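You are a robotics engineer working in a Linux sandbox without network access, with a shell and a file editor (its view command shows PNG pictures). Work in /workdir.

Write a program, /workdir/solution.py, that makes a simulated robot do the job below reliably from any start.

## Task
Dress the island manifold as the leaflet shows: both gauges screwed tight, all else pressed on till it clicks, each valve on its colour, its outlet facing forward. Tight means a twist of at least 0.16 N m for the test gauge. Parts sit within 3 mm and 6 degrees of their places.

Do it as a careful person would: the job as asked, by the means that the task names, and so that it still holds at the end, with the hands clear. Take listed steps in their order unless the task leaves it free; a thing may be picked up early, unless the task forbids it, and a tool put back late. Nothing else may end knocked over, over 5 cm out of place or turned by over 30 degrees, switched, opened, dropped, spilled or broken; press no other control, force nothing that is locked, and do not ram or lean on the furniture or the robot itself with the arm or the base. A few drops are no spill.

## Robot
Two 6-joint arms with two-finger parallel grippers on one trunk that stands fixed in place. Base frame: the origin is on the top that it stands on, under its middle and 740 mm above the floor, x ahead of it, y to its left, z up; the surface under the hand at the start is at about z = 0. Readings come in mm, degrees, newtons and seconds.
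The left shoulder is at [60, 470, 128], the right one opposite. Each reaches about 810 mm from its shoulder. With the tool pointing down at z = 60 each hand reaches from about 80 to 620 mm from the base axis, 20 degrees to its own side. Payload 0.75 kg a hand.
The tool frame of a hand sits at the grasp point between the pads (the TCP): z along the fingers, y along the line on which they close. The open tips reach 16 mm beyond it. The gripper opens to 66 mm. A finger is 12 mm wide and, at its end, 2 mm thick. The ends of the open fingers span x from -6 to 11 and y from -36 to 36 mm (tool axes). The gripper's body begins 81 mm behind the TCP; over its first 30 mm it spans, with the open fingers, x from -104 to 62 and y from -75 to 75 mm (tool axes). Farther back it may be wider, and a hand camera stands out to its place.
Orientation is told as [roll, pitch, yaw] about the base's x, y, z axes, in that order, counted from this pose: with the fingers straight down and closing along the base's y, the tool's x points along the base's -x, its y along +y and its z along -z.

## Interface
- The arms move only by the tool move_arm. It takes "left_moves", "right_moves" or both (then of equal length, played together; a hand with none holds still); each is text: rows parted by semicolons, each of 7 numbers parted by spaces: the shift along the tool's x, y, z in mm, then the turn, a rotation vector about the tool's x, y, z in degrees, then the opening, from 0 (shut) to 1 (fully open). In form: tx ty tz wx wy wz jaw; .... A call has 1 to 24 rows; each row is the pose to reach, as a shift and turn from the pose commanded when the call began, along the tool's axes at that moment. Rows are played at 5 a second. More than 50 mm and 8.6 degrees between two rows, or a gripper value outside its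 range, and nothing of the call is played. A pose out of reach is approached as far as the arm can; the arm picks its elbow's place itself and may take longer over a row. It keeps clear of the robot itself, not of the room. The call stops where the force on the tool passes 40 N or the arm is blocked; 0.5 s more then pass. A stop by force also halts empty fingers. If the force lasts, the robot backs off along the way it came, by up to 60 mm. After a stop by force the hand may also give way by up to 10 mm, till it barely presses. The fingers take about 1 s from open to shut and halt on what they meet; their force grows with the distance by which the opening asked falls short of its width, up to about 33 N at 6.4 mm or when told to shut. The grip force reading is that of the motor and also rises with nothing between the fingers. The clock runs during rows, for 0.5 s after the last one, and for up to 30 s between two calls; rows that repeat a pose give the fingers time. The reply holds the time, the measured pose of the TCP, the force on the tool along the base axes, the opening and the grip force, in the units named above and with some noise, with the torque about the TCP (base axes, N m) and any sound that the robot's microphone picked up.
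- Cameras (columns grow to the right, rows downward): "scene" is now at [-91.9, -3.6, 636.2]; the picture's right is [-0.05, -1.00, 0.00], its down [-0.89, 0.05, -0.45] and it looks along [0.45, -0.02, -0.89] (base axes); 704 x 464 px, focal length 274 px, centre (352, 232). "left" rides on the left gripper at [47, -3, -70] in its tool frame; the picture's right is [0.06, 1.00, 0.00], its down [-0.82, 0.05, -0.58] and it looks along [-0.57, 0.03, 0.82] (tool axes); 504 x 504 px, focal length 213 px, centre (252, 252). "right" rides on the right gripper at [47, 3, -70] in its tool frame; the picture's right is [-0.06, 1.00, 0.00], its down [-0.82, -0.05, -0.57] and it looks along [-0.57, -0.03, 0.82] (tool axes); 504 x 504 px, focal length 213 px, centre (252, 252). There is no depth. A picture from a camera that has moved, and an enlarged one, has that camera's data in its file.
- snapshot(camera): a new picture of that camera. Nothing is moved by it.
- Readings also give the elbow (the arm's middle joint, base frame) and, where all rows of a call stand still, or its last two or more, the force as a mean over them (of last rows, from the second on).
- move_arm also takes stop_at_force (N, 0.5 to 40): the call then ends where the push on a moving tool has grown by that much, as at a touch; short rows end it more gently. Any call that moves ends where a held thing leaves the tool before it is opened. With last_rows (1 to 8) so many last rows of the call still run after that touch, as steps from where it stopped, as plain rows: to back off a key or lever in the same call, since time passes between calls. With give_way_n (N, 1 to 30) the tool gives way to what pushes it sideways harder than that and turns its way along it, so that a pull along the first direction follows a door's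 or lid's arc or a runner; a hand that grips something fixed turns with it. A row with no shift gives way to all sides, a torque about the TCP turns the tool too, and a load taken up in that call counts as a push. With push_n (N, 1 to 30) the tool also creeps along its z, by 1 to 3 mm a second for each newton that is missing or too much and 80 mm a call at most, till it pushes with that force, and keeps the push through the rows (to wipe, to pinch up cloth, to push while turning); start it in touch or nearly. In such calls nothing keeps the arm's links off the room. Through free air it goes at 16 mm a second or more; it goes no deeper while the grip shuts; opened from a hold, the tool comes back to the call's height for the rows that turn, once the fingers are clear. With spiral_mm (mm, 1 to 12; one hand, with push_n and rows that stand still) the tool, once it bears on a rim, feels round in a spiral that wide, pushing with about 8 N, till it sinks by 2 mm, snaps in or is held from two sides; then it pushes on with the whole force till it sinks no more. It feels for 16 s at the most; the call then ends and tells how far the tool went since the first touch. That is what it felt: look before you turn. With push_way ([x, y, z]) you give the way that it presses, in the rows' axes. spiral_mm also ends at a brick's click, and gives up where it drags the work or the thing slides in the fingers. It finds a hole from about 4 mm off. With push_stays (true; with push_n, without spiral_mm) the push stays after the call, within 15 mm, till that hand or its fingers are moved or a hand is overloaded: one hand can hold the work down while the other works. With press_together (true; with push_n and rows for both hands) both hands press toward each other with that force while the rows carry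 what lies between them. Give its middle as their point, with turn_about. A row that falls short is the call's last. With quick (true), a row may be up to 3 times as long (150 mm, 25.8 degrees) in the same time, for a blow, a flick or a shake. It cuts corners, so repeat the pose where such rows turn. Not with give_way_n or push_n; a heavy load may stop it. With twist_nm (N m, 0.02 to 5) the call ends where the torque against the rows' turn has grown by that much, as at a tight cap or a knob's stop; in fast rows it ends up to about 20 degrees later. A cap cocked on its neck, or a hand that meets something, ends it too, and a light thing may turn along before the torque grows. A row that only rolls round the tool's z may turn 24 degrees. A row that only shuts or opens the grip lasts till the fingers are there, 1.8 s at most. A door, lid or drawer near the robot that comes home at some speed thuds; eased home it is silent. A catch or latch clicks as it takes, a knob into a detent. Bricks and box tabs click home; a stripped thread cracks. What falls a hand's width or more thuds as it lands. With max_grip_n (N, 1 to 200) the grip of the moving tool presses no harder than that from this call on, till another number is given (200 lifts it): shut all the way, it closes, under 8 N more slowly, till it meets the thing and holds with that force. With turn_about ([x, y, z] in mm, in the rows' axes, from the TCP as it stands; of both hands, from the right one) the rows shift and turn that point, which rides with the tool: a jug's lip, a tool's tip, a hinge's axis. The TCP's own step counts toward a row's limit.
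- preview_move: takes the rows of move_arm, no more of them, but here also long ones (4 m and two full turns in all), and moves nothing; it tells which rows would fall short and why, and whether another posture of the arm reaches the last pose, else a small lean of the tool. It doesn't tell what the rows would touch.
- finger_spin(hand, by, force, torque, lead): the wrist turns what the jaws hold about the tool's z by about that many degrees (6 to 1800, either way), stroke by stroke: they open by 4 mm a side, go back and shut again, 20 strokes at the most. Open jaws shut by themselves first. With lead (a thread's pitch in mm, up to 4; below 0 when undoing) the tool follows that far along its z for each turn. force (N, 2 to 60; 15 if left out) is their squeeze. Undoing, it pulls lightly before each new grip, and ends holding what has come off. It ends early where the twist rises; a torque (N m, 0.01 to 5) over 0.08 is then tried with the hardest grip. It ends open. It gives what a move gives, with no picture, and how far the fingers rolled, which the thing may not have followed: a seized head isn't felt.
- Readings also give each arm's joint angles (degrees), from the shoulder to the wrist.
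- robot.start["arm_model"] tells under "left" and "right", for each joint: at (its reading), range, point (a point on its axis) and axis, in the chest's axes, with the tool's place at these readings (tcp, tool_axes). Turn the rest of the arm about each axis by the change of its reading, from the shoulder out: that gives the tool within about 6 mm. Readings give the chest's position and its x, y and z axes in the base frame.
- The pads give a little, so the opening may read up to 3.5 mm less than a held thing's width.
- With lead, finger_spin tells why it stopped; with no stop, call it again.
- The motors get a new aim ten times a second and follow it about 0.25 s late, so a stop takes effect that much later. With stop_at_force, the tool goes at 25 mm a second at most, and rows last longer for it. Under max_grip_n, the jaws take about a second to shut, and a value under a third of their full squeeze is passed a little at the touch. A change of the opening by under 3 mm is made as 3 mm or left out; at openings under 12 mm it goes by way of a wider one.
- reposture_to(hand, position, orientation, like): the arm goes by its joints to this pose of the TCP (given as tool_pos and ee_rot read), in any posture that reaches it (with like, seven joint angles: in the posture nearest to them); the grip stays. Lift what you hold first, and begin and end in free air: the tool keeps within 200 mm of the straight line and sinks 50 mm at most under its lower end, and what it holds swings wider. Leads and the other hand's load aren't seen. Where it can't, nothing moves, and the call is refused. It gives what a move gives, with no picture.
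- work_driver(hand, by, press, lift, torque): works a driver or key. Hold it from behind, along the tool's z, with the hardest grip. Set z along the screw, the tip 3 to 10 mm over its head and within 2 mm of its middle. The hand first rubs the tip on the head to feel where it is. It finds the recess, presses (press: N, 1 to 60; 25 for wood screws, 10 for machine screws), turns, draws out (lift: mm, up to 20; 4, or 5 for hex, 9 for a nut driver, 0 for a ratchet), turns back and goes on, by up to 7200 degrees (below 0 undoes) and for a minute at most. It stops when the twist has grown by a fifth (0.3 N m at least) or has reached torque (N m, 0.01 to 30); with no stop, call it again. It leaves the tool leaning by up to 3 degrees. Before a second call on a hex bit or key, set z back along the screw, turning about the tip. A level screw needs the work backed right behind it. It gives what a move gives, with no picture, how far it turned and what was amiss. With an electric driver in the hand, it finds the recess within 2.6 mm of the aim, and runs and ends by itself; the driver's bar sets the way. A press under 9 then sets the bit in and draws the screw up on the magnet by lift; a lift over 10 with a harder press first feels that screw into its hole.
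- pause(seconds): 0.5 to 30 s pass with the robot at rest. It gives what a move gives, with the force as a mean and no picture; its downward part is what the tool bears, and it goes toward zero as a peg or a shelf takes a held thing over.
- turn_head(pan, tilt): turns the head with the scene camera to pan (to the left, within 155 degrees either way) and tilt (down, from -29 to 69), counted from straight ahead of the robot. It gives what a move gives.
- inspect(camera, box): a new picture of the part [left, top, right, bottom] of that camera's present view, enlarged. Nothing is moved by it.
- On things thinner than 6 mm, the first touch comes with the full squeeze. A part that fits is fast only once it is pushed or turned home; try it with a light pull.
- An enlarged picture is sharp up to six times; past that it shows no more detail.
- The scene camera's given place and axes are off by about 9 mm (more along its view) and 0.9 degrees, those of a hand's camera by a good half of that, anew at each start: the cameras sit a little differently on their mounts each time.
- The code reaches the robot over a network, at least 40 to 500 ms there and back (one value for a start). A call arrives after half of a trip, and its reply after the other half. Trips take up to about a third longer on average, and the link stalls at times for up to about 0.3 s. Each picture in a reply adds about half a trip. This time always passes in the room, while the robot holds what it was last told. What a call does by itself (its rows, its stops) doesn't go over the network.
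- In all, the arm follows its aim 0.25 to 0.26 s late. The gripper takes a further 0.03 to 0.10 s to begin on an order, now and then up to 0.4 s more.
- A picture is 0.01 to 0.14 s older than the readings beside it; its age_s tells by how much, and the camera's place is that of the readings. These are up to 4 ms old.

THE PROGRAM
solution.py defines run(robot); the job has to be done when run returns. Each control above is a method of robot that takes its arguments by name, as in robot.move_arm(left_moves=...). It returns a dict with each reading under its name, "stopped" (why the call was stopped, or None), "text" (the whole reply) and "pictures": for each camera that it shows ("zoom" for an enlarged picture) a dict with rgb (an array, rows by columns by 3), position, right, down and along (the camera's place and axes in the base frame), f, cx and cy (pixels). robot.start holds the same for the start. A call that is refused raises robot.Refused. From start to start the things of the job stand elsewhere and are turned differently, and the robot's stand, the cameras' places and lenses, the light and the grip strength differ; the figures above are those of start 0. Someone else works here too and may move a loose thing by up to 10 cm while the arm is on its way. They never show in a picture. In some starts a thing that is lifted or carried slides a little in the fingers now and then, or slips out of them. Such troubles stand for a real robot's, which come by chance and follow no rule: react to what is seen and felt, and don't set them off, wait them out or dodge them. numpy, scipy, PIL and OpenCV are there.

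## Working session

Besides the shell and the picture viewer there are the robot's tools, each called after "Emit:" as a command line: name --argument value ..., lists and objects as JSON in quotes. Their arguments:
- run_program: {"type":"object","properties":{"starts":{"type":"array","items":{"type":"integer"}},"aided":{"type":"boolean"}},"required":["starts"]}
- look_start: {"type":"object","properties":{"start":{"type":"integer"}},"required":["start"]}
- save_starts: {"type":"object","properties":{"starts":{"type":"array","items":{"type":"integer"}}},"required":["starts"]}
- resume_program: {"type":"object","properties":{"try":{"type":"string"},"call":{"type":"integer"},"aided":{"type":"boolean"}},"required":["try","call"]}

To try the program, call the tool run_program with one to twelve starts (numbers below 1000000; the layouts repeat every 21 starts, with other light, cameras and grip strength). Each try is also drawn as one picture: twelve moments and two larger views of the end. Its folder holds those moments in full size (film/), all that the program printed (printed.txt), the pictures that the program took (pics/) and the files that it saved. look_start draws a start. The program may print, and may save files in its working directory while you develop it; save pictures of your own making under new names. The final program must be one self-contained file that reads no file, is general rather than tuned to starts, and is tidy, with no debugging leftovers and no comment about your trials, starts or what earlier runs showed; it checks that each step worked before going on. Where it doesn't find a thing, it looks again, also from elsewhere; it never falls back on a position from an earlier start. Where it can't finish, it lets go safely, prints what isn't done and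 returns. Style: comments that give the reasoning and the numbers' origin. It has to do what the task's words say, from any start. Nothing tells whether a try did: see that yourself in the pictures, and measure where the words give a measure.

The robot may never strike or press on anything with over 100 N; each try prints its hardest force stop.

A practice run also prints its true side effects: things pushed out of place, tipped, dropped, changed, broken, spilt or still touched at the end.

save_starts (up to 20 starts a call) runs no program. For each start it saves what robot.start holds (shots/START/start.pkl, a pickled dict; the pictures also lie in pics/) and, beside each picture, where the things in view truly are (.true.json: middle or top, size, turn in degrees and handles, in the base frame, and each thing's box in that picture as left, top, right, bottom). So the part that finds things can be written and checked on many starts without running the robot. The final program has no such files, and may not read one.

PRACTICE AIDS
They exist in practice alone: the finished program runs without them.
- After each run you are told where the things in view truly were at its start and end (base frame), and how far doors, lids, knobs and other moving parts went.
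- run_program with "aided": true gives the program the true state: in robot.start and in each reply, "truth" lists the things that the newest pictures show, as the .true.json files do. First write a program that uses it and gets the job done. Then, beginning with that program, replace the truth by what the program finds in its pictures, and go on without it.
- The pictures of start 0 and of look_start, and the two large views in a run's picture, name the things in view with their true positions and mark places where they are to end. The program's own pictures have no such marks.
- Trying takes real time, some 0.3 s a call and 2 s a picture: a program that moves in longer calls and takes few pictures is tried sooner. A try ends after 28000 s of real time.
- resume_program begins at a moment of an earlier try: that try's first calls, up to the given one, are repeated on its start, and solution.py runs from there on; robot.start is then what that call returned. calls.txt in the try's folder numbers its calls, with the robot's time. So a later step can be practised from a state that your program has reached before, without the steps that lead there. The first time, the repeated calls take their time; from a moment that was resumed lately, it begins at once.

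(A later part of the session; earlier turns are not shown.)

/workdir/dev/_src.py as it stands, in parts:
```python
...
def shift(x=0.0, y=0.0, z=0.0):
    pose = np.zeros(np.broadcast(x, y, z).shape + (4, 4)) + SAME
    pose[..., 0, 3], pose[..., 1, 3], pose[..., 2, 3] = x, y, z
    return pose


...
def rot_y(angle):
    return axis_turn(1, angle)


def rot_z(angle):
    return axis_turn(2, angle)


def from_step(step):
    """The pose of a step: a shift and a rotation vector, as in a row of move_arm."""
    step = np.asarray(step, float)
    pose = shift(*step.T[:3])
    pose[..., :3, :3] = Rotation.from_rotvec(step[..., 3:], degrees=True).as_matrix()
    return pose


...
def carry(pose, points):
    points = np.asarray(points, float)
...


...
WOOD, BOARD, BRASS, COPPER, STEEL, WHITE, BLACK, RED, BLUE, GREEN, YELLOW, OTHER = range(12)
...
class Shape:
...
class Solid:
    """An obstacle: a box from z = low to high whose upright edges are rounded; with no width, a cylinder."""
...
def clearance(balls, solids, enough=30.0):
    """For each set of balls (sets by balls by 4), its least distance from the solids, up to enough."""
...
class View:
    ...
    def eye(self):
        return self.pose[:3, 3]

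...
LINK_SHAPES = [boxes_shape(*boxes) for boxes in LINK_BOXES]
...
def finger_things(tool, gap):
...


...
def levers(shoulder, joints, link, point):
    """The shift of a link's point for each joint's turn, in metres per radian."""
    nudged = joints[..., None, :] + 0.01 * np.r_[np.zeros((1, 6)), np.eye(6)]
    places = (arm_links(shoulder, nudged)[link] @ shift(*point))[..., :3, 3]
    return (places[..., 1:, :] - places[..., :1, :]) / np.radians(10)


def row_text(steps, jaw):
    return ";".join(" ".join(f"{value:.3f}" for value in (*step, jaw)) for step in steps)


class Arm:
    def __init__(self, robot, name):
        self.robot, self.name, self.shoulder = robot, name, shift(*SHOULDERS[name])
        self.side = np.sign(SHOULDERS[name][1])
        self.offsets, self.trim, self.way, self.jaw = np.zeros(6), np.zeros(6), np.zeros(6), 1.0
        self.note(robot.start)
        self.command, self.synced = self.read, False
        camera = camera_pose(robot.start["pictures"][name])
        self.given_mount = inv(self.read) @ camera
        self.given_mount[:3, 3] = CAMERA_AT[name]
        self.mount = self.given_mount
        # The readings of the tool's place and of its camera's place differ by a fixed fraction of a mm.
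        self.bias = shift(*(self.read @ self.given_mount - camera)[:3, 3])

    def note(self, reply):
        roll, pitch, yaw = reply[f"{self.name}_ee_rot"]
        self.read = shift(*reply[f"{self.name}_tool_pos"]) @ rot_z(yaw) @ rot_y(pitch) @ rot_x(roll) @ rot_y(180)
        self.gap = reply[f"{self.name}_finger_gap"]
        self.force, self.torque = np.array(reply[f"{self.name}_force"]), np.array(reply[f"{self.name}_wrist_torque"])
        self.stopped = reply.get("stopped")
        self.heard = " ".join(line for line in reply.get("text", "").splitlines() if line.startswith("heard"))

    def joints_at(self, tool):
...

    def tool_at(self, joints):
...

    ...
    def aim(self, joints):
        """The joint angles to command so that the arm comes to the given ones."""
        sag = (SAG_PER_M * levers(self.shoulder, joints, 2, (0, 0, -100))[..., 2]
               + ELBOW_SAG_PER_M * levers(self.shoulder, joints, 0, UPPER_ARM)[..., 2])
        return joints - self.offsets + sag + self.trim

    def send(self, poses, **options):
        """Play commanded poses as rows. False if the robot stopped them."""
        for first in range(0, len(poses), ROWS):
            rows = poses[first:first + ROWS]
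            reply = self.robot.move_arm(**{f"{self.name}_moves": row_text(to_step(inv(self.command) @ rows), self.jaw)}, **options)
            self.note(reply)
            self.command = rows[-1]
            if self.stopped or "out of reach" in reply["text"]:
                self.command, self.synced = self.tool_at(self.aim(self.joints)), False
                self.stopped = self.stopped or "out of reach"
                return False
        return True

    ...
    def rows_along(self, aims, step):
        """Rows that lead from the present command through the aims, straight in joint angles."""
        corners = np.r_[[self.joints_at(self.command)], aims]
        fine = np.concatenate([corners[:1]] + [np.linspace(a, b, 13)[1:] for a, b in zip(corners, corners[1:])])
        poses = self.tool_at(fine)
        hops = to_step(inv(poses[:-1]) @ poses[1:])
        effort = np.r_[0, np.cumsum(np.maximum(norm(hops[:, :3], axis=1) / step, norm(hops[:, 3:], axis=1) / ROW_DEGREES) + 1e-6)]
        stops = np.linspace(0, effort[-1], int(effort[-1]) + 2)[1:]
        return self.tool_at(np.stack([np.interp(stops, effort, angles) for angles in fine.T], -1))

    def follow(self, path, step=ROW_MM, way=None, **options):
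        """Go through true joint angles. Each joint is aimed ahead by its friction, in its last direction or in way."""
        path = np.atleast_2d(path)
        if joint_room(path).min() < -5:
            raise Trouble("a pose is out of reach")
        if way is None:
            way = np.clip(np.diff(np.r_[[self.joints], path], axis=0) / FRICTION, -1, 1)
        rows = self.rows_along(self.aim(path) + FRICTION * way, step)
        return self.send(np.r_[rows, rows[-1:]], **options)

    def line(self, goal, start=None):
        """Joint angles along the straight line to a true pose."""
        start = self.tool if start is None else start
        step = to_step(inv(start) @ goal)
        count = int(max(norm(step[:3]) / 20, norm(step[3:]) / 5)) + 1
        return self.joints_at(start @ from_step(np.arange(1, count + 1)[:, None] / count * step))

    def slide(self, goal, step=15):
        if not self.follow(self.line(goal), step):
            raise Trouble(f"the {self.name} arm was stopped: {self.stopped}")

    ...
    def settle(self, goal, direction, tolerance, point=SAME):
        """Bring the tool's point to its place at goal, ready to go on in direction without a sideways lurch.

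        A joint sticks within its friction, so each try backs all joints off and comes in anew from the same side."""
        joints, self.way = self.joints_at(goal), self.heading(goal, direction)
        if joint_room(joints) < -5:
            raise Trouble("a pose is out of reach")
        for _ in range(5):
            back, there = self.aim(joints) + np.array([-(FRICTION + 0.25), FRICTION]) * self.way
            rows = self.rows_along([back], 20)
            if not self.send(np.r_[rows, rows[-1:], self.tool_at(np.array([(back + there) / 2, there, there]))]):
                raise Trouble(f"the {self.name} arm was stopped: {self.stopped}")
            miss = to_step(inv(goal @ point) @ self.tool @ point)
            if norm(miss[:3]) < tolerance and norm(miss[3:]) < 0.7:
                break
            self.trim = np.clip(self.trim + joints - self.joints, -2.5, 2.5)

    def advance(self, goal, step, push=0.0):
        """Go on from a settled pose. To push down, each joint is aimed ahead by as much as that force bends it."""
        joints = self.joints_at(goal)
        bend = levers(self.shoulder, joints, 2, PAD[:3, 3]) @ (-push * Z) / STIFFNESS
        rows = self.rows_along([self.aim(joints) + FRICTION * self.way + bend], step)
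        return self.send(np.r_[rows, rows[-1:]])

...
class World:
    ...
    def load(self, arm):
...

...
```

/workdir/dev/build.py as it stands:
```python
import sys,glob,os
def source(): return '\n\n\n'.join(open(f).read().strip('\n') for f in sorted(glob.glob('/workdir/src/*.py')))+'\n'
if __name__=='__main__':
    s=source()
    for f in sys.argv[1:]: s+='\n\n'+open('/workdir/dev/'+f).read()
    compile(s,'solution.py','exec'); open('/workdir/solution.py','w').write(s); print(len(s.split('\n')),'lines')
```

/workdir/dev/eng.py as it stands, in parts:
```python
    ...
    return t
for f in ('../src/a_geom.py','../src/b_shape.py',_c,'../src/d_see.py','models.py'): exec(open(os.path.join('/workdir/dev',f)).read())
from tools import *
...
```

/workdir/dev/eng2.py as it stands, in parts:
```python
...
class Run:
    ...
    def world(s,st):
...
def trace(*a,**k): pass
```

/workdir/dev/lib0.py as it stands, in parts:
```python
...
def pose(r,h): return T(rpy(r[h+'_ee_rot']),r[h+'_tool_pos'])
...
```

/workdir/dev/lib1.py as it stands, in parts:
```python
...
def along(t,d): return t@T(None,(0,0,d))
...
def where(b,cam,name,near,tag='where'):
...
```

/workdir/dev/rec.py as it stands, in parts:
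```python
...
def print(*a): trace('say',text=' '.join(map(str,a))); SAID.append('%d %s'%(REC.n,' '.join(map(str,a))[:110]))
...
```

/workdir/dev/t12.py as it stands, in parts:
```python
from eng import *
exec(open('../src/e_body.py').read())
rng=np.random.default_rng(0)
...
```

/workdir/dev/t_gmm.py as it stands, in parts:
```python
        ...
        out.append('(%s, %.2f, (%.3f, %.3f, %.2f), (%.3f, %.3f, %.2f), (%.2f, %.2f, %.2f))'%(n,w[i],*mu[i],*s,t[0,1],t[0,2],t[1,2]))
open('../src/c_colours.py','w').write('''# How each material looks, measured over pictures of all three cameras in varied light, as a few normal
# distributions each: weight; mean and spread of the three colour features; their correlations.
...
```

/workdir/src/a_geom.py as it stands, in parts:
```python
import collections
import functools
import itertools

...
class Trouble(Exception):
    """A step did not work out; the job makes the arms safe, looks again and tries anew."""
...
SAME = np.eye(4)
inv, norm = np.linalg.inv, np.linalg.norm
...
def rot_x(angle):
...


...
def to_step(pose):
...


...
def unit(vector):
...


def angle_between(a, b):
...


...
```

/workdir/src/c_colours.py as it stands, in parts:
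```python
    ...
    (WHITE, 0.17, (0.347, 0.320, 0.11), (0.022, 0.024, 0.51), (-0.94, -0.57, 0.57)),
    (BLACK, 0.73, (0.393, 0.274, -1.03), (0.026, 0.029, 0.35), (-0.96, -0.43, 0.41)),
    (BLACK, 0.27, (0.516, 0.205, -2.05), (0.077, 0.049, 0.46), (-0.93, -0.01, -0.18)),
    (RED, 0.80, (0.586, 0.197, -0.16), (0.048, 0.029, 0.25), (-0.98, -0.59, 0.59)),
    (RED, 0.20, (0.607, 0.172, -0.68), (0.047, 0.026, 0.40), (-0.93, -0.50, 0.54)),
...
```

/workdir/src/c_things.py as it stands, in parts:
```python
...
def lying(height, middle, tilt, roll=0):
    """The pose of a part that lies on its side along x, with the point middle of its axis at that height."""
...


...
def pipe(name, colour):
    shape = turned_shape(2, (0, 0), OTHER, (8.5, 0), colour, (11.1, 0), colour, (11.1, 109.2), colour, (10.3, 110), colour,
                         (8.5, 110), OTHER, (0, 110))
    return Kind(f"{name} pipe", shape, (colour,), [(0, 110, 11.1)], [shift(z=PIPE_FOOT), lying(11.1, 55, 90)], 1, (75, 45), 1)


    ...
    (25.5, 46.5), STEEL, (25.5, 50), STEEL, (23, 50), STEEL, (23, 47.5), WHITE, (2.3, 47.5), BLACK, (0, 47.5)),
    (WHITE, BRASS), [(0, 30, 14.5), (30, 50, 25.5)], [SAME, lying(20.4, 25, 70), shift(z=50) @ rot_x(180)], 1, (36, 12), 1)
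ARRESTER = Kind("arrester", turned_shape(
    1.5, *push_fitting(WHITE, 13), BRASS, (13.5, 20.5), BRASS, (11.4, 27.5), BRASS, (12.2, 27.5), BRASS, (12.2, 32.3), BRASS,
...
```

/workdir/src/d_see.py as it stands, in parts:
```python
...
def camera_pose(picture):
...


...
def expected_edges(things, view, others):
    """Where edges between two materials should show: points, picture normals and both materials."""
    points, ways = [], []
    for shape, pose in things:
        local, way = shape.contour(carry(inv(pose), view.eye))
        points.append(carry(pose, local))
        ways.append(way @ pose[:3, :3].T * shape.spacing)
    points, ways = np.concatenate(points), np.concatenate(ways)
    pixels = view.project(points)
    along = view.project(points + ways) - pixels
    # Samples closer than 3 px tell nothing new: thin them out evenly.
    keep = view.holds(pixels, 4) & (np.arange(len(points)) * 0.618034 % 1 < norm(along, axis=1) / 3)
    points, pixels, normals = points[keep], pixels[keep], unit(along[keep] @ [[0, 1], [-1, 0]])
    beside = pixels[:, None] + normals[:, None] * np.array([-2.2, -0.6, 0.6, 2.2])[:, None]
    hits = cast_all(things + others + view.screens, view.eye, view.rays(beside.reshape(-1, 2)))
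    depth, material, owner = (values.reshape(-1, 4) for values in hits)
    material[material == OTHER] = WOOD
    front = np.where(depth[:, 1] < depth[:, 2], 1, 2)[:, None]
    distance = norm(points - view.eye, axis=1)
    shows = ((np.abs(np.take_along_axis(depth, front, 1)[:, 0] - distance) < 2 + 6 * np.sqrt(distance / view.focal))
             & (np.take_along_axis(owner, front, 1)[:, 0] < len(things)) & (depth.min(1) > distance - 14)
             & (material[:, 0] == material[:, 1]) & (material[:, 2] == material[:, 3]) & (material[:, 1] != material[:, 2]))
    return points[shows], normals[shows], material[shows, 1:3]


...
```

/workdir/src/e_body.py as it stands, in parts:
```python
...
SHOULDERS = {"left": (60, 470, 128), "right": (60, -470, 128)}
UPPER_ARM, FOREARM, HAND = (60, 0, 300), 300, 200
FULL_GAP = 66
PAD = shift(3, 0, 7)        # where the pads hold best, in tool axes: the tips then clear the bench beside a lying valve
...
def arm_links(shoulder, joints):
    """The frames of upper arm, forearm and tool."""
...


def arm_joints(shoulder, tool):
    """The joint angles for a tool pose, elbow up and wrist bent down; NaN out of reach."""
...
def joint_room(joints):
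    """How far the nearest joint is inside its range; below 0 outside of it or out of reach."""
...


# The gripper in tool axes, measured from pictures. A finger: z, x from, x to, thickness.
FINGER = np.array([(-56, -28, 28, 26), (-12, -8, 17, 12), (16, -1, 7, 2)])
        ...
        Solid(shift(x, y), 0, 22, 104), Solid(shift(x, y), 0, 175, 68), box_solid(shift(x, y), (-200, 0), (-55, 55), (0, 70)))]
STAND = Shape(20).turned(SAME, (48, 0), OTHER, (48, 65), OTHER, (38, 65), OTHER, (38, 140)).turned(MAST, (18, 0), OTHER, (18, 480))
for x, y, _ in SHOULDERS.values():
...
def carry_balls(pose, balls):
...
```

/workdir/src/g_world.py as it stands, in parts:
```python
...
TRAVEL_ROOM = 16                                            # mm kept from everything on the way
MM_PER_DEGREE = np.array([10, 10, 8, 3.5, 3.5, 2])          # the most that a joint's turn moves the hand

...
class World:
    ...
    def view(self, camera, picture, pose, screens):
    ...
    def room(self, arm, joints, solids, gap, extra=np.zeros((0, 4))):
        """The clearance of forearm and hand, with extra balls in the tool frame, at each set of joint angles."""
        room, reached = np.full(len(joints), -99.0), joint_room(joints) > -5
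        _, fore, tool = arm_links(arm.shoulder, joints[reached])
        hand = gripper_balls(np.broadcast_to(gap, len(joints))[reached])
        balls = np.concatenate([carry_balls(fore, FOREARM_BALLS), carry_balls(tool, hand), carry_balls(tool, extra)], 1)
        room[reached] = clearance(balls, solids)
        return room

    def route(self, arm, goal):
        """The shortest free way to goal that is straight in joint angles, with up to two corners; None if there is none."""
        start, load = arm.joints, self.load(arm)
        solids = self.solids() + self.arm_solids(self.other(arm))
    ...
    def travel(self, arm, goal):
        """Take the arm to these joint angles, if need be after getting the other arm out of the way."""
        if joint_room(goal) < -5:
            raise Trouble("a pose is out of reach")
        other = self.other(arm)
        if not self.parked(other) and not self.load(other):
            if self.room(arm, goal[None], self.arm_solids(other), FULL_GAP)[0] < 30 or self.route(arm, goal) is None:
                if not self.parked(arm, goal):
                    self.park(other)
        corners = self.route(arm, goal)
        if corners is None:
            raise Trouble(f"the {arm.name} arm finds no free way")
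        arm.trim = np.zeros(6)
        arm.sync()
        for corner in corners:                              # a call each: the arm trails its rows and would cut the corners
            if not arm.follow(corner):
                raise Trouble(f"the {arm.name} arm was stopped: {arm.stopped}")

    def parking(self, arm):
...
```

```bash
cd /workdir; python3 -c "
import pickle
for o in pickle.load(open('runs/025_start0/out.pkl','rb')): print(o)"
```

```text
(0, 20, 0, 0, 75, 132.0, 74, 'out of reach', ["row 1: the arm would meet the robot's body; short by 12.0 mm and 0.0 degrees; no clear posture reach", "row 1: the arm would meet the robot's body; short by 31.0 mm and 0.0 degrees; no clear posture reach"], [6.2, 2.3, 0.5])
(0, 20, 0, 0, 55, 136.4, 55, 'out of reach', ["row 1: the arm would meet the robot's body; short by 15.0 mm and 0.0 degrees; no clear posture reach", "row 1: the arm would meet the robot's body; short by 28.0 mm and 0.0 degrees; no clear posture reach"], [6.8, 3.2, -0.7])
(0, 20, 0, 0, 35, 145.8, 34, 'out of reach', ["row 1: the arm would meet the robot's body; short by 26.0 mm and 0.0 degrees; no clear posture reach", "row 1: the arm would meet the robot's body; short by 27.0 mm and 0.0 degrees; no clear posture reach"], [6.6, 3.2, -1.8])
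(0, 20, 0, 30, 35, 129.9, 33, 'out of reach', ["row 1: the arm would meet the robot's body; short by 10.0 mm and 0.0 degrees; no clear posture reach", "row 1: the arm would meet the robot's body; short by 6.0 mm and 0.0 degrees; no clear posture reache"], [6.6, 4.0, -2.2])
(0, 20, 0, 45, 35, 132.1, 33, 'out of reach', ["row 1: the arm would meet the robot's body; short by 13.0 mm and 0.0 degrees; no clear posture reach", ''], [7.1, 3.1, -3.8])
(0, 20, 0, -15, 35, 159.0, 34, 'out of reach', ["row 1: the arm would meet the robot's body; short by 40.0 mm and 0.0 degrees; no clear posture reach", "row 1: the arm would meet the robot's body; short by 62.0 mm and 0.0 degrees; no clear posture reach"], [7.2, 2.8, -1.2])
(0, 20, 80, 0, 35, 141.8, 34, 'out of reach', ["row 1: the arm would meet the robot's body; short by 22.0 mm and 0.0 degrees; no clear posture reach", "row 1: the arm would meet the robot's body; short by 24.0 mm and 0.0 degrees; no clear posture reach"], [7.0, 3.6, -1.1])
(0, 20, 80, 30, 35, 123.7, 34, 'out of reach', ["row 1: the arm would meet the robot's body; short by 4.0 mm and 0.0 degrees; no clear posture reache", ''], [7.5, 3.8, -3.3])
(0.6, 20, 0, 0, 35, 143.8, 35, 'out of reach', ["row 1: the arm would meet the robot's body; short by 23.0 mm and 0.0 degrees; no clear posture reach", "row 1: the arm would meet the robot's body; short by 24.0 mm and 0.0 degrees; no clear posture reach"], [6.8, 3.5, -1.2])
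(0.6, 20, 0, 30, 35, 128.9, 34, 'out of reach', ["row 1: the arm would meet the robot's body; short by 10.0 mm and 0.0 degrees; no clear posture reach", ''], [6.7, 2.9, -3.2])
(1, 20, 80, 20, 40, 158.9, 38, 'out of reach', ["row 1: the arm would meet the robot's body; short by 39.0 mm and 0.0 degrees; no clear posture reach", "row 1: the arm would meet the robot's body; short by 41.0 mm and 0.0 degrees; no clear posture reach"], [5.9, 4.9, -2.6])
(0, -90, 0, 0, 35, 140.2, 34, 'out of reach', ["row 1: the arm would meet the robot's body; short by 20.0 mm and 0.0 degrees; no clear posture reach", "row 1: the arm would meet the robot's body; short by 21.0 mm and 0.0 degrees; no clear posture reach"], [0.4, -8.5, -2.7])
```

```bash
cd /workdir/dev; export OMP_NUM_THREADS=1 OPENBLAS_NUM_THREADS=1; cat > t23.py <<'E'
from eng2 import *
D=[(1,o[1],o[2],o[3],o[6],float(o[5])) for o in pickle.load(open('/workdir/runs/024_start0/out.pkl','rb')) if o[7]]+[(o[0],o[1],o[2],o[3],o[6],o[5]) for o in pickle.load(open('/workdir/runs/025_start0/out.pkl','rb'))]
hs=np.arange(0,240,20)
print('jaw bear yaw tilt z r |',hs)
for jaw,bear,yaw,tilt,z,r in D:
    T=shift(r,0,z)@rot_y(tilt)@rot_z(yaw)@rot_y(180)
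    P=[carry(p,s.edges[:,:3]) for s,p in finger_things(T,jaw*66)+[(LINK_SHAPES[2],T)]]; P=np.concatenate(P)
    R=np.hypot(P[:,0],P[:,1]); 
    print(jaw,bear,yaw,tilt,z,r,'|',[int(R[(P[:,2]>=h)&(P[:,2]<h+20)].min(initial=999)) for h in hs])
E
python3 t23.py
```

```text
jaw bear yaw tilt z r | [  0  20  40  60  80 100 120 140 160 180 200 220]
1 0 0 0 99 122.1 | [999, 999, 999, 999, 117, 108, 103, 101, 60, 60, 112, 92]
1 0 0 30 98 120.8 | [999, 999, 999, 999, 112, 115, 118, 124, 121, 101, 113, 162]
1 0 80 0 99 145.9 | [999, 999, 999, 999, 104, 97, 89, 77, 67, 67, 114, 113]
1 -60 0 0 100 122.8 | [999, 999, 999, 999, 117, 109, 104, 101, 60, 60, 112, 92]
1 -90 0 0 100 120.8 | [999, 999, 999, 999, 115, 107, 102, 99, 58, 58, 110, 90]
1 0 0 45 97 121.8 | [999, 999, 999, 999, 113, 118, 125, 136, 143, 126, 143, 205]
1 0 0 0 100 120.9 | [999, 999, 999, 999, 116, 107, 102, 99, 58, 58, 111, 90]
1 0 0 30 98 121.2 | [999, 999, 999, 999, 113, 115, 118, 124, 122, 101, 113, 162]
0 20 0 0 74 132.0 | [999, 999, 999, 117, 113, 108, 104, 70, 69, 121, 101, 106]
0 20 0 0 55 136.4 | [999, 999, 124, 118, 112, 108, 74, 74, 126, 106, 110, 110]
0 20 0 0 34 145.8 | [999, 131, 127, 121, 117, 83, 83, 135, 115, 119, 119, 119]
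0 20 0 30 33 129.9 | [999, 116, 119, 125, 132, 121, 110, 122, 171, 188, 198, 208]
0 20 0 45 33 132.1 | [999, 118, 122, 137, 148, 145, 136, 153, 229, 243, 271, 277]
0 20 0 -15 34 159.0 | [999, 142, 131, 120, 79, 75, 120, 95, 97, 92, 87, 82]
0 20 80 0 34 141.8 | [999, 133, 126, 118, 106, 63, 63, 110, 109, 109, 109, 109]
0 20 80 30 34 123.7 | [999, 113, 117, 121, 122, 121, 92, 98, 163, 177, 187, 197]
0.6 20 0 0 35 143.8 | [999, 134, 126, 121, 118, 81, 81, 133, 113, 117, 117, 117]
0.6 20 0 30 34 128.9 | [999, 117, 120, 126, 129, 120, 109, 121, 170, 187, 197, 207]
1 20 80 20 38 158.9 | [185, 121, 119, 119, 119, 113, 110, 114, 174, 177, 184, 191]
0 -90 0 0 34 140.2 | [999, 125, 121, 116, 112, 78, 78, 129, 110, 114, 114, 114]
```

```bash
cd /workdir/dev; python3 ana.py 021_start3 2756 2832 | grep -E "press|entered|seated|do " | cut -c1-170; echo; python3 ana.py 021_start3 2648 2672 | grep -E "press|entered|seated|do |hover" | cut -c1-170
```

```text
2756 do what=fit_part kind=red handwheel place=[106.3, 51.3, 9.5]
2797 entered miss=[-0.3, -0.1, -6.0, 0.4, 0.2, -0.1] force=[-5.6, -7.2, -1.5]
2798 press push=6 miss=[0.1, 0.1, 0.7] force=[-1.9, -2.5, 4.5] heard= stopped=None
2799 press push=10 miss=[0.1, 0.1, 0.6] force=[-4.4, -6.3, 5.1] heard= stopped=None
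2800 press push=14 miss=[0.1, 0.2, 0.5] force=[-0.3, 1.3, 13.6] heard= stopped=None
2801 press push=18 miss=[0.1, 0.2, 0.4] force=[0.2, 2.3, 16.3] heard= stopped=None
2802 press push=22 miss=[0.1, 0.2, 0.3] force=[2.3, 6.0, 19.0] heard= stopped=None
2803 press push=26 miss=[0.1, 0.2, 0.3] force=[-2.3, -1.8, 17.9] heard= stopped=None
2804 press push=30 miss=[0.0, -0.0, 0.1] force=[0.7, 1.7, 20.5] heard= stopped=None
2805 press push=34 miss=[0.0, -0.0, 0.0] force=[-2.5, -3.8, 21.0] heard= stopped=None
2810 seated kind=red handwheel share=0.83 count=156 miss=[-0.0, -0.1, 1.4, -1.0, 0.3, 2.2] doubt=[0.2, 0.2, 0.3, 0.8, 0.9, 3.9]
2810 do what=finish kind=red handwheel place=[363.5, -27.0, 129.4]
2819 press push=6 miss=[-1.0, -1.3, 1.3] force=[8.9, 15.2, 5.6] heard= stopped=None
2820 press push=10 miss=[-1.2, -1.6, 1.2] force=[6.2, 10.8, 6.7] heard= stopped=None
2821 press push=14 miss=[-1.8, -2.4, 1.1] force=[-3.1, -3.1, 1.0] heard= stopped=None
2822 press push=18 miss=[-2.0, -2.7, 0.9] force=[-0.4, -1.4, 4.6] heard= stopped=None
2823 press push=22 miss=[-2.4, -3.0, 0.2] force=[-1.9, -3.6, 6.6] heard= stopped=None
2824 press push=26 miss=[-2.4, -3.1, 0.2] force=[5.8, 8.7, 17.5] heard= stopped=None
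2825 press push=30 miss=[-2.5, -3.1, 0.1] force=[6.0, 8.6, 20.2] heard= stopped=None
2826 press push=34 miss=[-2.4, -3.1, 0.1] force=[-4.6, -6.6, 14.6] heard= stopped=None
2830 seated kind=red handwheel share=0.91 count=231 miss=[-0.5, -0.1, -0.2, -1.0, 1.2, 1.4] doubt=[0.2, 0.2, 0.2, 0.8, 0.6, 5.3]
2830 do what=finish kind=red handwheel place=[363.5, -27.0, 128.0]

2648 do what=fit_part kind=green valve place=[212.1, 392.4, 12.5]
2652 hover miss=[-6.9, 0.1, 18.9, -1.0, 1.8, -0.7] count=0
2659 hover miss=[0.1, 0.1, -1.3, 0.5, 0.4, -0.7] count=1
2662 entered miss=[-0.1, 0.4, -4.3, 0.7, 0.9, 0.4] force=[0.0, 0.7, 3.6]
2663 press push=6 miss=[-0.2, -0.4, 13.4] force=[0.7, 1.3, 7.1] heard= stopped=None
2664 press push=10 miss=[0.1, -0.4, 7.7] force=[0.8, 1.7, 8.5] heard= stopped=None
2665 press push=14 miss=[0.3, -0.5, 5.2] force=[1.6, 1.6, 16.1] heard= stopped=None
2666 press push=18 miss=[0.8, -0.1, 4.3] force=[0.5, 0.5, 20.0] heard= stopped=None
2667 press push=22 miss=[0.1, -0.7, -2.8] force=[0.8, 0.2, 14.4] heard=heard: snap stopped=None
2672 seated kind=green valve share=0.77 count=202 miss=[0.2, 0.0, 0.4, -1.1, 0.5, -0.8] doubt=[0.2, 0.2, 0.2, 0.2, 0.3, 0.4]
2672 do what=take kind=white valve place=[505.9, 493.9, 12.5]
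```

```bash
cd /workdir/dev; export OMP_NUM_THREADS=1 OPENBLAS_NUM_THREADS=1; cat t21.py; python3 - <<'E'
import pickle
L=pickle.load(open('/workdir/runs/021_start3/log.pkl','rb'))
for n in (2799,2800,2803,2821): print(L[n-1]['args']); 
print(L[2802]['text'])
E
```

```text
from eng2 import *
R=Run(sys.argv[1]); n0,n1=map(int,sys.argv[2:4])
v=[t for t in R.views if t['n']<=n0][-1]; w=R.world(v['state'])
cmd={a.name:a.command for a in w.arms}
np.set_printoptions(precision=2,floatmode='fixed',sign=' ')
for e in R.L[v['n']:n1]:
    if e['name']!='move_arm':
        if e['name']!='inspect': print(e['n'],e['name'])
        continue
    nm='left' if 'left_moves' in e['args'] else 'right'; a=w.arms[nm=='right']
    rows=np.array([[float(x) for x in r.split()] for r in e['args'][nm+'_moves'].split(';')])
    P=cmd[nm]@from_step(rows[:,:6]); cmd[nm]=P[-1]; a.note(e)
    q=a.joints_at(P); r=a.joints_at(a.read)
    print(e['n'],e['stack'][-2][:6],len(rows),'cmd',q[-1],'c-r',q[-1]-r,'xyz',a.tool[:3,3].round(1),'dz %.1f'%(P[-1][2,3]-a.read[2,3]),'F',a.force)
{'right_moves': '1.326 0.150 2.557 0.022 0.333 -0.029 0.000;2.666 0.298 5.106 0.044 0.667 -0.059 0.000;2.666 0.298 5.106 0.044 0.667 -0.059 0.000'}
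{'right_moves': '1.169 0.101 2.003 0.025 0.334 -0.023 0.000;2.348 0.201 4.001 0.050 0.667 -0.045 0.000;2.348 0.201 4.001 0.050 0.667 -0.045 0.000'}
{'right_moves': '1.148 0.101 1.997 0.025 0.334 -0.023 0.000;2.305 0.200 3.989 0.050 0.667 -0.045 0.000;2.305 0.200 3.989 0.050 0.667 -0.045 0.000'}
{'right_moves': '0.887 0.174 2.039 -0.023 0.315 -0.015 0.000;1.783 0.349 4.074 -0.047 0.631 -0.030 0.000;1.783 0.349 4.074 -0.047 0.631 -0.030 0.000'}
time: 5075.5
left_tool_pos: [260.4, 505.0, 282.1]
left_ee_rot: [0.1, 1.6, -3.9]
left_force: [-0.1, -0.3, 0.0]
left_wrist_torque: [-0.02, -0.01, -0.02]
left_finger_gap: 41.9
left_gripper_force: 0.1
left_joint angles: [-9.4, -27.4, 0.0, 105.9, -0.5, 103.1, -13.5]
left_elbow: [-24.2, 455.9, 422.2]
right_tool_pos: [359.9, -18.1, 136.6]
right_ee_rot: [-3.4, -15.1, 53.3]
right_force: [-2.3, -1.8, 17.9]
right_wrist_torque: [0.43, 0.06, 0.01]
right_finger_gap: 32.2
right_gripper_force: 33.1
right_joint angles: [58.1, 28.1, 0.0, 68.7, -5.0, 68.6, 6.5]
right_elbow: [162.1, -305.8, 365.0]
right joints allow a turn about the tool's z of: [160.0, -180.0]
chest position: [-0.2, -0.0, 128.0]
chest axes: [[1.0, 0.0, 0.0002], [0.0, 1.0, 0.0], [-0.0002, 0.0, 1.0]]
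head pan, tilt: [-1.2, 54.1]
```

```bash
cd /workdir/dev; export OMP_NUM_THREADS=1 OPENBLAS_NUM_THREADS=1; cat > t24.py <<'E'
from eng2 import *
R=Run(sys.argv[1]); n0,n1=map(int,sys.argv[2:4])
v=[t for t in R.views if t['n']<=n0][-1]; w=R.world(v['state'])
cmd={a.name:a.command for a in w.arms}
np.set_printoptions(precision=2,floatmode='fixed',sign=' ')
for e in R.L[v['n']:n1]:
    if e['name']!='move_arm': continue
    nm='left' if 'left_moves' in e['args'] else 'right'; a=w.arms[nm=='right']
    rows=np.array([[float(x) for x in r.split()] for r in e['args'][nm+'_moves'].split(';')])
    P=cmd[nm]@from_step(rows[:,:6]); cmd[nm]=P[-1]; a.note(e)
    q=a.joints_at(P[-1]); r=a.joints_at(a.read)
    Jv=levers(a.shoulder,r,2,(0,0,0)); T=a.tool_at(r+0.01*np.eye(6)); Jw=Rotation.from_matrix(T[:,:3,:3]@a.read[:3,:3].T).as_rotvec(degrees=True)/0.01
    tau=-(Jv@a.force+Jw@a.torque); sag=a.aim(r)-r+a.offsets-a.trim
    if e['n']>=n0: print(e['n'],e['stack'][-3][:6],'c-r-sag',q-r-sag,'tau',tau,'F',a.force)
E
python3 t24.py 021_start3 2795 2806;  python3 t24.py 021_start3 2818 2826
```

```text
2795 enter c-r-sag [ 0.60  0.24  1.06 -0.84 -0.02  0.58] tau [-0.38 -0.44 -2.31 -0.31 -1.57 -0.03] F [-5.60 -7.20 -1.50]
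2798 press c-r-sag [ 0.42  0.54  1.32 -0.45  0.19  0.28] tau [-0.13  2.69  1.08 -0.04 -0.15 -0.01] F [-1.90 -2.50  4.50]
2799 press c-r-sag [ 0.47  0.92  1.65 -0.56  0.17  0.37] tau [-0.11  3.19  0.39  0.04 -0.87 -0.01] F [-4.40 -6.30  5.10]
2800 press c-r-sag [ 0.46  1.23  1.88 -0.54  0.31  0.36] tau [-0.50  7.22  4.82 -0.10  0.73 -0.06] F [-0.30  1.30 13.60]
2801 press c-r-sag [ 0.46  1.56  2.07 -0.53  0.45  0.36] tau [-0.53  8.55  5.89  0.03  0.96 -0.06] F [  0.20   2.30  16.30]
2802 press c-r-sag [ 0.52  1.90  2.25 -0.66  0.63  0.56] tau [-0.74  9.93  7.75  0.09  1.87  0.01] F [  2.30   6.00  19.00]
2803 press c-r-sag [ 0.52  2.23  2.46 -0.65  0.76  0.56] tau [-0.51 10.06  5.95 -0.18  0.71 -0.09] F [-2.30 -1.80 17.90]
2804 press c-r-sag [ 0.50  2.52  2.72 -0.59  0.77  0.34] tau [-0.16 11.41  7.87  0.07  1.69 -0.11] F [  0.70   1.70  20.50]
2805 press c-r-sag [ 0.50  2.84  2.91 -0.57  0.92  0.34] tau [-0.01 11.74  6.59  0.16  0.49 -0.04] F [-2.50 -3.80 21.00]
2806 press c-r-sag [ 0.62 -0.63  1.39 -0.63 -0.66  0.28] tau [ 0.28 -2.25 -2.92 -0.10 -1.24 -0.02] F [-3.30 -6.00 -4.90]
2818 finish c-r-sag [ 0.55 -1.61  1.73 -0.58 -0.42  0.18] tau [-0.31  0.11  4.09  0.07  3.48  0.03] F [ 10.00  16.10   1.90]
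2819 press c-r-sag [ 0.58 -0.81  1.18 -0.56  0.07  0.15] tau [-0.51  2.23  5.18 -0.15  3.34 -0.05] F [  8.90  15.20   5.60]
2820 press c-r-sag [ 0.59 -0.22  1.54 -0.58 -0.04  0.13] tau [-0.39  2.94  4.50  0.01  2.36 -0.03] F [  6.20  10.80   6.70]
2821 press c-r-sag [ 0.62  0.24  1.51 -0.69  0.04  0.20] tau [-0.49  0.94 -0.26 -0.15 -0.51  0.02] F [-3.10 -3.10  1.00]
2822 press c-r-sag [ 0.62  0.58  1.68 -0.68  0.07  0.20] tau [ 0.24  2.83  1.59 -0.05  0.23 -0.05] F [-0.40 -1.40  4.60]
2823 press c-r-sag [ 0.60  0.93  1.73 -0.67  0.21  0.17] tau [ 0.24  3.97  1.72 -0.01 -0.21 -0.06] F [-1.90 -3.60  6.60]
2824 press c-r-sag [ 0.60  1.20  2.03 -0.67  0.17  0.18] tau [ 0.01  8.76  7.72  0.09  2.35 -0.01] F [  5.80   8.70  17.50]
2825 press c-r-sag [ 0.55  1.63  2.05 -0.57  0.46  0.10] tau [  0.12  10.19   8.63   0.23   2.45   0.01] F [  6.00   8.60  20.20]
2826 press c-r-sag [ 0.59  1.70  2.71 -0.67  0.06  0.19] tau [-0.08  8.28  3.50 -0.02 -0.79 -0.04] F [-4.60 -6.60 14.60]
```

```bash
cd /workdir; python3 - <<'E'
import pickle,collections,re,glob
C=collections.Counter(); S=collections.Counter()
for d in glob.glob('runs/02[15]_start*'):
    for e in pickle.load(open(d+'/log.pkl','rb')):
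        for l in e['text'].splitlines():
            if not re.match(r'(time|left_|right_|chest|head|left joints|right joints)',l): C[(e['name'],re.sub(r'[-\d.]+','#',l)[:230])]+=1
        if e.get('stopped'): S[re.sub(r'[-\d.]+','#',e['stopped'])[:260]]+=1
for k,v in C.most_common(24): print(v,k)
print()
for k,v in S.most_common(): print(v,k)
E
cd dev; for s in 0 5; do python3 ana.py 021_start$s | grep SAY | cut -c1-120 | awk '!s[$3 $4 $5 $6 $7 $8]++'; done
```

```text
1454 ('snapshot', 'taken')
1193 ('inspect', '# times; it has an f, cx and cy of its own')
914 ('move_arm', 'stops so far: #, the hardest at # N')
42 ('move_arm', 'heard: snap')
19 ('preview_move', "left hand would fall short: row # (row #: the arm would meet the robot's body; short by # mm and # degrees; no clear posture reaches the last pose from here)")
17 ('move_arm', 'stopped in row # (left hand): the torque grew by the amount asked; the commanded pose is now the measured one')
16 ('move_arm', "left hand out of reach, approached as far as the arm can: row # (row #: the arm would meet the robot's body; short by # mm and # degrees)")
4 ('move_arm', 'stopped in row # (left hand): the held thing left the tool; the commanded pose is now the measured one')
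4 ('reposture_to', 'stops so far: #, the hardest at # N')
3 ('move_arm', "right hand out of reach, approached as far as the arm can: row # (row #: the arm would meet the robot's body; short by # mm and # degrees)")
3 ('preview_move', 'every row is in reach')
2 ('move_arm', 'stopped in row # (left hand): the force on the tool passed its limit at # N (the readings are from after the stop); the commanded pose is now the measured one')
2 ('preview_move', "left hand would fall short: row # (row #: the arm would meet the robot's body; short by # mm and # degrees; no clear posture reaches the last pose from here; it does with the tool turned by [#, #, #] degrees about the base axes)")
1 ('move_arm', 'heard: thud')
1 ('move_arm', 'stopped in row # (right hand): the held thing left the tool; the commanded pose is now the measured one')
1 ('pause', 'stops so far: #, the hardest at # N')

17 stopped in row # (left hand): the torque grew by the amount asked; the commanded pose is now the measured one
4 stopped in row # (left hand): the held thing left the tool; the commanded pose is now the measured one
2 stopped in row # (left hand): the force on the tool passed its limit at # N (the readings are from after the stop); the commanded pose is now the measured one
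1 stopped in row # (right hand): the held thing left the tool; the commanded pose is now the measured one
848 SAY back arrester: the left arm was stopped: stopped in row 5 (left hand): the held thing left the tool; the command
1852 SAY Not done: back red pipe, front blue pipe | calls 0 pics 0
564 SAY back arrester: the left arm was stopped: stopped in row 3 (left hand): the held thing left the tool; the command
1102 SAY front white valve: the white valve is not in the fingers | calls 2 pics 1
1491 SAY Not done: front gauge | calls 0 pics 0
```

```bash
cd /workdir; cp -r src src_v1
python3 - <<'E'
import re
def sub(f,a,b):
    s=open('src/'+f).read(); assert s.count(a)==1,(f,a,s.count(a)); open('src/'+f,'w').write(s.replace(a,b))
sub('a_geom.py','import collections\n','import collections\nimport contextlib\n')
# --- seeing
sub('d_see.py','''    points, pixels, normals = points[keep], pixels[keep], unit(along[keep] @ [[0, 1], [-1, 0]])
''','''    points, ways, pixels, normals = points[keep], ways[keep], pixels[keep], unit(along[keep] @ [[0, 1], [-1, 0]])
''')
sub('d_see.py','''    shows = ((np.abs(np.take_along_axis(depth, front, 1)[:, 0] - distance) < 2 + 6 * np.sqrt(distance / view.focal))
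             & (np.take_along_axis(owner, front, 1)[:, 0] < len(things)) & (depth.min(1) > distance - 14)
''','''    # Beside an edge that runs along the line of sight, the depth changes that much faster.
    slant = np.maximum(np.sin(np.radians(angle_between(ways, points - view.eye))), 0.2)
    shows = ((np.abs(np.take_along_axis(depth, front, 1)[:, 0] - distance) * slant < 2 + 6 * np.sqrt(distance / view.focal))
             & (np.take_along_axis(owner, front, 1)[:, 0] < len(things)) & ((distance - depth.min(1)) * slant < 14)
''')
sub('c_colours.py','''    (BLACK, 0.73, (0.393, 0.274, -1.03), (0.026, 0.029, 0.35), (-0.96, -0.43, 0.41)),
    (BLACK, 0.27, (0.516, 0.205, -2.05), (0.077, 0.049, 0.46), (-0.93, -0.01, -0.18)),
''','''    (BLACK, 0.65, (0.393, 0.274, -1.03), (0.026, 0.029, 0.35), (-0.96, -0.43, 0.41)),
    (BLACK, 0.25, (0.516, 0.205, -2.05), (0.077, 0.049, 0.46), (-0.93, -0.01, -0.18)),
    (BLACK, 0.10, (0.220, 0.480, -1.80), (0.040, 0.050, 0.35), (-0.93, 0.00, 0.00)),
''')
sub('c_things.py','''(0, 0), OTHER, (8.5, 0), colour, (11.1, 0), colour, (11.1, 109.2), colour, (10.3, 110), colour,
                         (8.5, 110), OTHER, (0, 110))''','''(0, 0), BLACK, (8, 0), colour, (11.1, 0), colour, (11.1, 109.2), colour, (10.3, 110), colour,
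                         (8, 110), BLACK, (0, 110))''')
sub('c_things.py','''[SAME, lying(20.4, 25, 70), shift(z=50) @ rot_x(180)], 1, (36, 12), 1)''','''
    [SAME, lying(25.5, 25, 90), lying(20.4, 25, 70), shift(z=50) @ rot_x(180)], 1, (36, 12), 1)''')
sub('c_things.py','(30, 50, 25.5)], \n','(30, 50, 25.5)],\n')
sub('e_body.py','''STAND = Shape(20)''','''# The robot lets no hand come closer to its own turret than this; found by driving the fingers toward it.
KEEP_OUT = [Solid(shift(x, y), 0, top, radius) for x, y, _ in SHOULDERS.values() for top, radius in ((90, 116), (165, 72))]
STAND = Shape(20)''')
E
cat > src/f_arm.py <<'E'
# --------------------------------------------------------------------------------------------------
# An arm. It is steered in true poses: its readings and commands are off by the joints' offsets, which
# are measured on the manifold, and its commands also have to make up for sag and friction.
# --------------------------------------------------------------------------------------------------

# All four are measured from the difference between commanded and read joint angles.
SAG_PER_M = np.array([0, 1.6, 1.8, 6, 2, 0])                # degrees per metre of the hand's lever
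ELBOW_SAG_PER_M = 1.8                                       # the same, for the elbow's lever about the shoulder
FRICTION = np.array([0.1, 0.55, 0.47, 0.1, 0.25, 0.15])     # degrees by which a moving joint trails
STIFFNESS = np.array([5, 6.5, 6.5, 1.5, 1.35, 1])           # N m per degree
CAMERA_AT = {"left": (47.25, -2.8, -69.9), "right": (47.25, 2.8, -69.9)}
ROW_MM, ROW_DEGREES, ROWS = 45, 8, 24                       # just inside the limits of move_arm
# Shares of a last approach, row by row. A joint that arrives fast ends anywhere within its friction; one that creeps in
# ends at the same edge of it each time.
CREEP = np.array([0, 0.5, 0.75, 0.87, 0.93, 0.97, 1, 1])


def levers(shoulder, joints, link, point):
    """The shift of a link's point for each joint's turn, in metres per radian."""
    nudged = joints[..., None, :] + 0.01 * np.r_[np.zeros((1, 6)), np.eye(6)]
    places = (arm_links(shoulder, nudged)[link] @ shift(*point))[..., :3, 3]
    return (places[..., 1:, :] - places[..., :1, :]) / np.radians(10)


def row_text(steps, jaw):
    return ";".join(" ".join(f"{value:.3f}" for value in (*step, jaw)) for step in steps)


class Arm:
    def __init__(self, robot, name):
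        self.robot, self.name, self.shoulder = robot, name, shift(*SHOULDERS[name])
        self.side = np.sign(SHOULDERS[name][1])
        self.offsets, self.trim, self.way, self.jaw, self.clicks = np.zeros(6), np.zeros(6), np.ones(6), 1.0, 0
        self.note(robot.start)
        # Rows count from the robot's last command, so that is kept here too; age is how many calls ago it was last sure.
        self.command, self.age = self.read, np.inf
        camera = camera_pose(robot.start["pictures"][name])
        self.given_mount = inv(self.read) @ camera
        self.given_mount[:3, 3] = CAMERA_AT[name]
        self.mount = self.given_mount
        # The readings of the tool's place and of its camera's place differ by a fixed fraction of a mm.
        self.bias = shift(*(self.read @ self.given_mount - camera)[:3, 3])

    def note(self, reply):
        roll, pitch, yaw = reply[f"{self.name}_ee_rot"]
        self.read = shift(*reply[f"{self.name}_tool_pos"]) @ rot_z(yaw) @ rot_y(pitch) @ rot_x(roll) @ rot_y(180)
        self.gap, self.force, self.stopped = reply[f"{self.name}_finger_gap"], reply[f"{self.name}_force"], reply.get("stopped")
        self.clicks += any(line.startswith("heard") and "snap" in line for line in reply.get("text", "").splitlines())

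    def joints_at(self, tool):
        return arm_joints(self.shoulder, tool)

    def tool_at(self, joints):
        return arm_links(self.shoulder, joints)[2]

    @property
    def joints(self):
        return self.joints_at(self.read) + self.offsets

    @property
    def tool(self):
        return self.tool_at(self.joints)

    def read_joints(self, picture):
        return self.joints_at(self.bias @ camera_pose(picture) @ inv(self.given_mount))

    def aim(self, joints):
        """The joint angles to command so that the arm comes to the given ones."""
        sag = (SAG_PER_M * levers(self.shoulder, joints, 2, (0, 0, -100))[..., 2]
               + ELBOW_SAG_PER_M * levers(self.shoulder, joints, 0, UPPER_ARM)[..., 2])
        return joints - self.offsets + sag + self.trim

    def send(self, poses, **options):
        """Play commanded poses as rows. False if the robot stopped them."""
        for first in range(0, len(poses), ROWS):
            rows = poses[first:first + ROWS]
            reply = self.robot.move_arm(**{f"{self.name}_moves": row_text(to_step(inv(self.command) @ rows), self.jaw)}, **options)
            self.note(reply)
            self.command, self.age = rows[-1], self.age + 1
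            if self.stopped or "out of reach" in reply["text"]:
                self.command, self.age = self.tool_at(self.aim(self.joints)), np.inf
                self.stopped = self.stopped or "out of reach"
                return False
        return True

    def insist(self, went):
        if not went:
            raise Trouble(f"the {self.name} arm was stopped: {self.stopped}")

    def sync(self):
        """The robot's command is known only roughly after a stop, and drifts over many calls: set it anew, in free air."""
        if self.age > 20:
            goal = self.tool_at(self.aim(self.joints))
            angles = Rotation.from_matrix((goal @ rot_y(180))[:3, :3]).as_euler("xyz", degrees=True)
            swing, lean, bend, twist, pitch, roll = self.joints_at(goal).tolist()
            like = [-self.side * swing, lean, 0, bend, -self.side * twist, pitch, -self.side * roll]
            with contextlib.suppress(self.robot.Refused):
                self.note(self.robot.reposture_to(hand=self.name, position=goal[:3, 3].tolist(), orientation=angles.tolist(), like=like))
                self.command, self.age = goal, 0

    def rows_along(self, aims, step):
        """Rows that lead from the present command through the aims, straight in joint angles."""
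        corners = np.r_[[self.joints_at(self.command)], aims]
        fine = np.concatenate([corners[:1]] + [np.linspace(a, b, 13)[1:] for a, b in zip(corners, corners[1:])])
        poses = self.tool_at(fine)
        hops = to_step(inv(poses[:-1]) @ poses[1:])
        effort = np.r_[0, np.cumsum(np.maximum(norm(hops[:, :3], axis=1) / step, norm(hops[:, 3:], axis=1) / ROW_DEGREES) + 1e-6)]
        stops = np.linspace(0, effort[-1], int(effort[-1]) + 2)[1:]
        return self.tool_at(np.stack([np.interp(stops, effort, angles) for angles in fine.T], -1))

    def follow(self, path, step=ROW_MM, way=None):
        """Go through true joint angles. Each joint is aimed ahead by its friction, in its last direction or in way."""
        path = np.atleast_2d(path)
        check_reach(path)
        if way is None:
            way = np.clip(np.diff(np.r_[[self.joints], path], axis=0) / FRICTION, -1, 1)
        rows = self.rows_along(self.aim(path) + FRICTION * way, step)
        return self.send(np.r_[rows, rows[-1:]])

    def line(self, goal):
        """Joint angles along the straight line to a true pose."""
        step = to_step(inv(self.tool) @ goal)
        count = int(max(norm(step[:3]) / 20, norm(step[3:]) / 5)) + 1
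        return self.joints_at(self.tool @ from_step(np.arange(1, count + 1)[:, None] / count * step))

    def slide(self, goal, step=15):
        """Go straight toward a true pose, as far as the arm reaches that way."""
        path = self.line(goal)
        path = path[np.minimum.accumulate(joint_room(path)) > -5]
        if len(path):
            self.insist(self.follow(path, step))

    def creep_to(self, joints):
        """A joint sticks within its friction, so all are backed off and come in anew from the same side."""
        check_reach(joints)
        back, there = self.aim(joints) + np.array([-(FRICTION + 0.25), FRICTION]) * self.way
        self.insist(self.send(np.r_[self.rows_along([back], 20), self.tool_at(back + CREEP[:, None] * (there - back))]))

    def settle(self, goal, direction, tolerance, point=SAME):
        """Bring the tool's point to its place at goal, ready to go on in direction without a sideways lurch."""
        joints, behind = self.joints_at(np.array([goal, shift(*(-6 * direction)) @ goal]))
        self.way = np.where(np.abs(joints - behind) > 0.05, np.sign(joints - behind), self.way)
        if not self.trim.any():                             # the first miss is the largest: have it where it touches nothing
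            self.creep_to(behind)
            self.trim = np.clip(behind - self.joints, -2.5, 2.5)
        for count in range(4):
            if count:                                       # a part of each miss is chance, so only a part is made up for
                self.trim = np.clip(self.trim + 0.6 * (joints - self.joints), -2.5, 2.5)
            self.creep_to(joints)
            miss = ((self.tool - goal) @ point)[:3, 3]
            trace("settle", count=count, miss=miss, tolerance=tolerance, trim=self.trim, turn=to_step(inv(goal) @ self.tool)[3:])
            if norm(np.cross(miss, direction)) < tolerance and abs(miss @ direction) < 2:
                break

    def advance(self, goal, step, push=0.0):
        """Go on from a settled pose. To push down, each joint is aimed ahead by as much as that force bends it."""
        joints = self.joints_at(goal)
        check_reach(joints)
        bend = levers(self.shoulder, joints, 2, PAD[:3, 3]) @ (-push * Z) / STIFFNESS
        rows = self.rows_along([self.aim(joints) + FRICTION * self.way + bend], step)
        return self.send(np.r_[rows, rows[-1:]])

    def roll(self, angle, step, sink=0.0, **options):
        """Roll the wrist alone, and go along the tool's z by sink. Returns how far it rolled, and whether a twist stopped it."""
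        count = int(np.ceil(abs(angle) / step))
        shares, command, before = np.arange(1, count + 1) / count, self.command, self.joints[5]
        went = self.send(command @ shift(z=sink * shares) @ rot_z(angle * shares), **options)
        rolled = self.joints[5] - before
        if not went and "torque" in self.stopped:
            # A stop makes the measured pose the command, which would let the hand sag: give it back what held it up.
            self.command = self.read
            self.send(np.array([command @ shift(z=sink * rolled / angle) @ rot_z(rolled)] * 2))
            return rolled, True
        self.insist(went)
        return rolled, False

    def set_jaw(self, gap, **options):
        self.jaw = float(np.clip(gap / FULL_GAP, 0, 1))
        self.send(np.array([self.command] * 2), **options)
E
python3 - <<'E'
def sub(f,a,b):
    s=open('/workdir/src/'+f).read(); assert s.count(a)==1,(f,a,s.count(a)); open('/workdir/src/'+f,'w').write(s.replace(a,b))
sub('e_body.py','''# The gripper in tool axes, measured''','''def check_reach(joints):
    if joint_room(joints).min() < -5:
        raise Trouble("a pose is out of reach")


# The gripper in tool axes, measured''')
sub('g_world.py','''        room[reached] = clearance(balls, solids)
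''','''        room[reached] = clearance(balls, solids)
        # The robot goes by its readings, not by true poses, to keep a hand off its own turret.
        near = norm(tool[:, :2, 3] - arm.shoulder[:2, 3], axis=1) < 230
        index = np.flatnonzero(reached)[near]
        room[index] = np.minimum(room[index], clearance(carry_balls(arm.tool_at(joints[index] - arm.offsets), hand[near]), KEEP_OUT))
''')
sub('g_world.py','''        if joint_room(goal) < -5:
            raise Trouble("a pose is out of reach")
        other''','''        check_reach(goal)
        other''')
sub('g_world.py','''            if not arm.follow(corner):
                raise Trouble(f"the {arm.name} arm was stopped: {arm.stopped}")
''','''            arm.insist(arm.follow(corner, CARRY_MM if self.load(arm) else ROW_MM))
''')
sub('g_world.py','''MM_PER_DEGREE =''','''CARRY_MM = 20                                               # a row's length with a part in hand: one that slips isn't flung
MM_PER_DEGREE =''')
E
```

```text
(no output)
```

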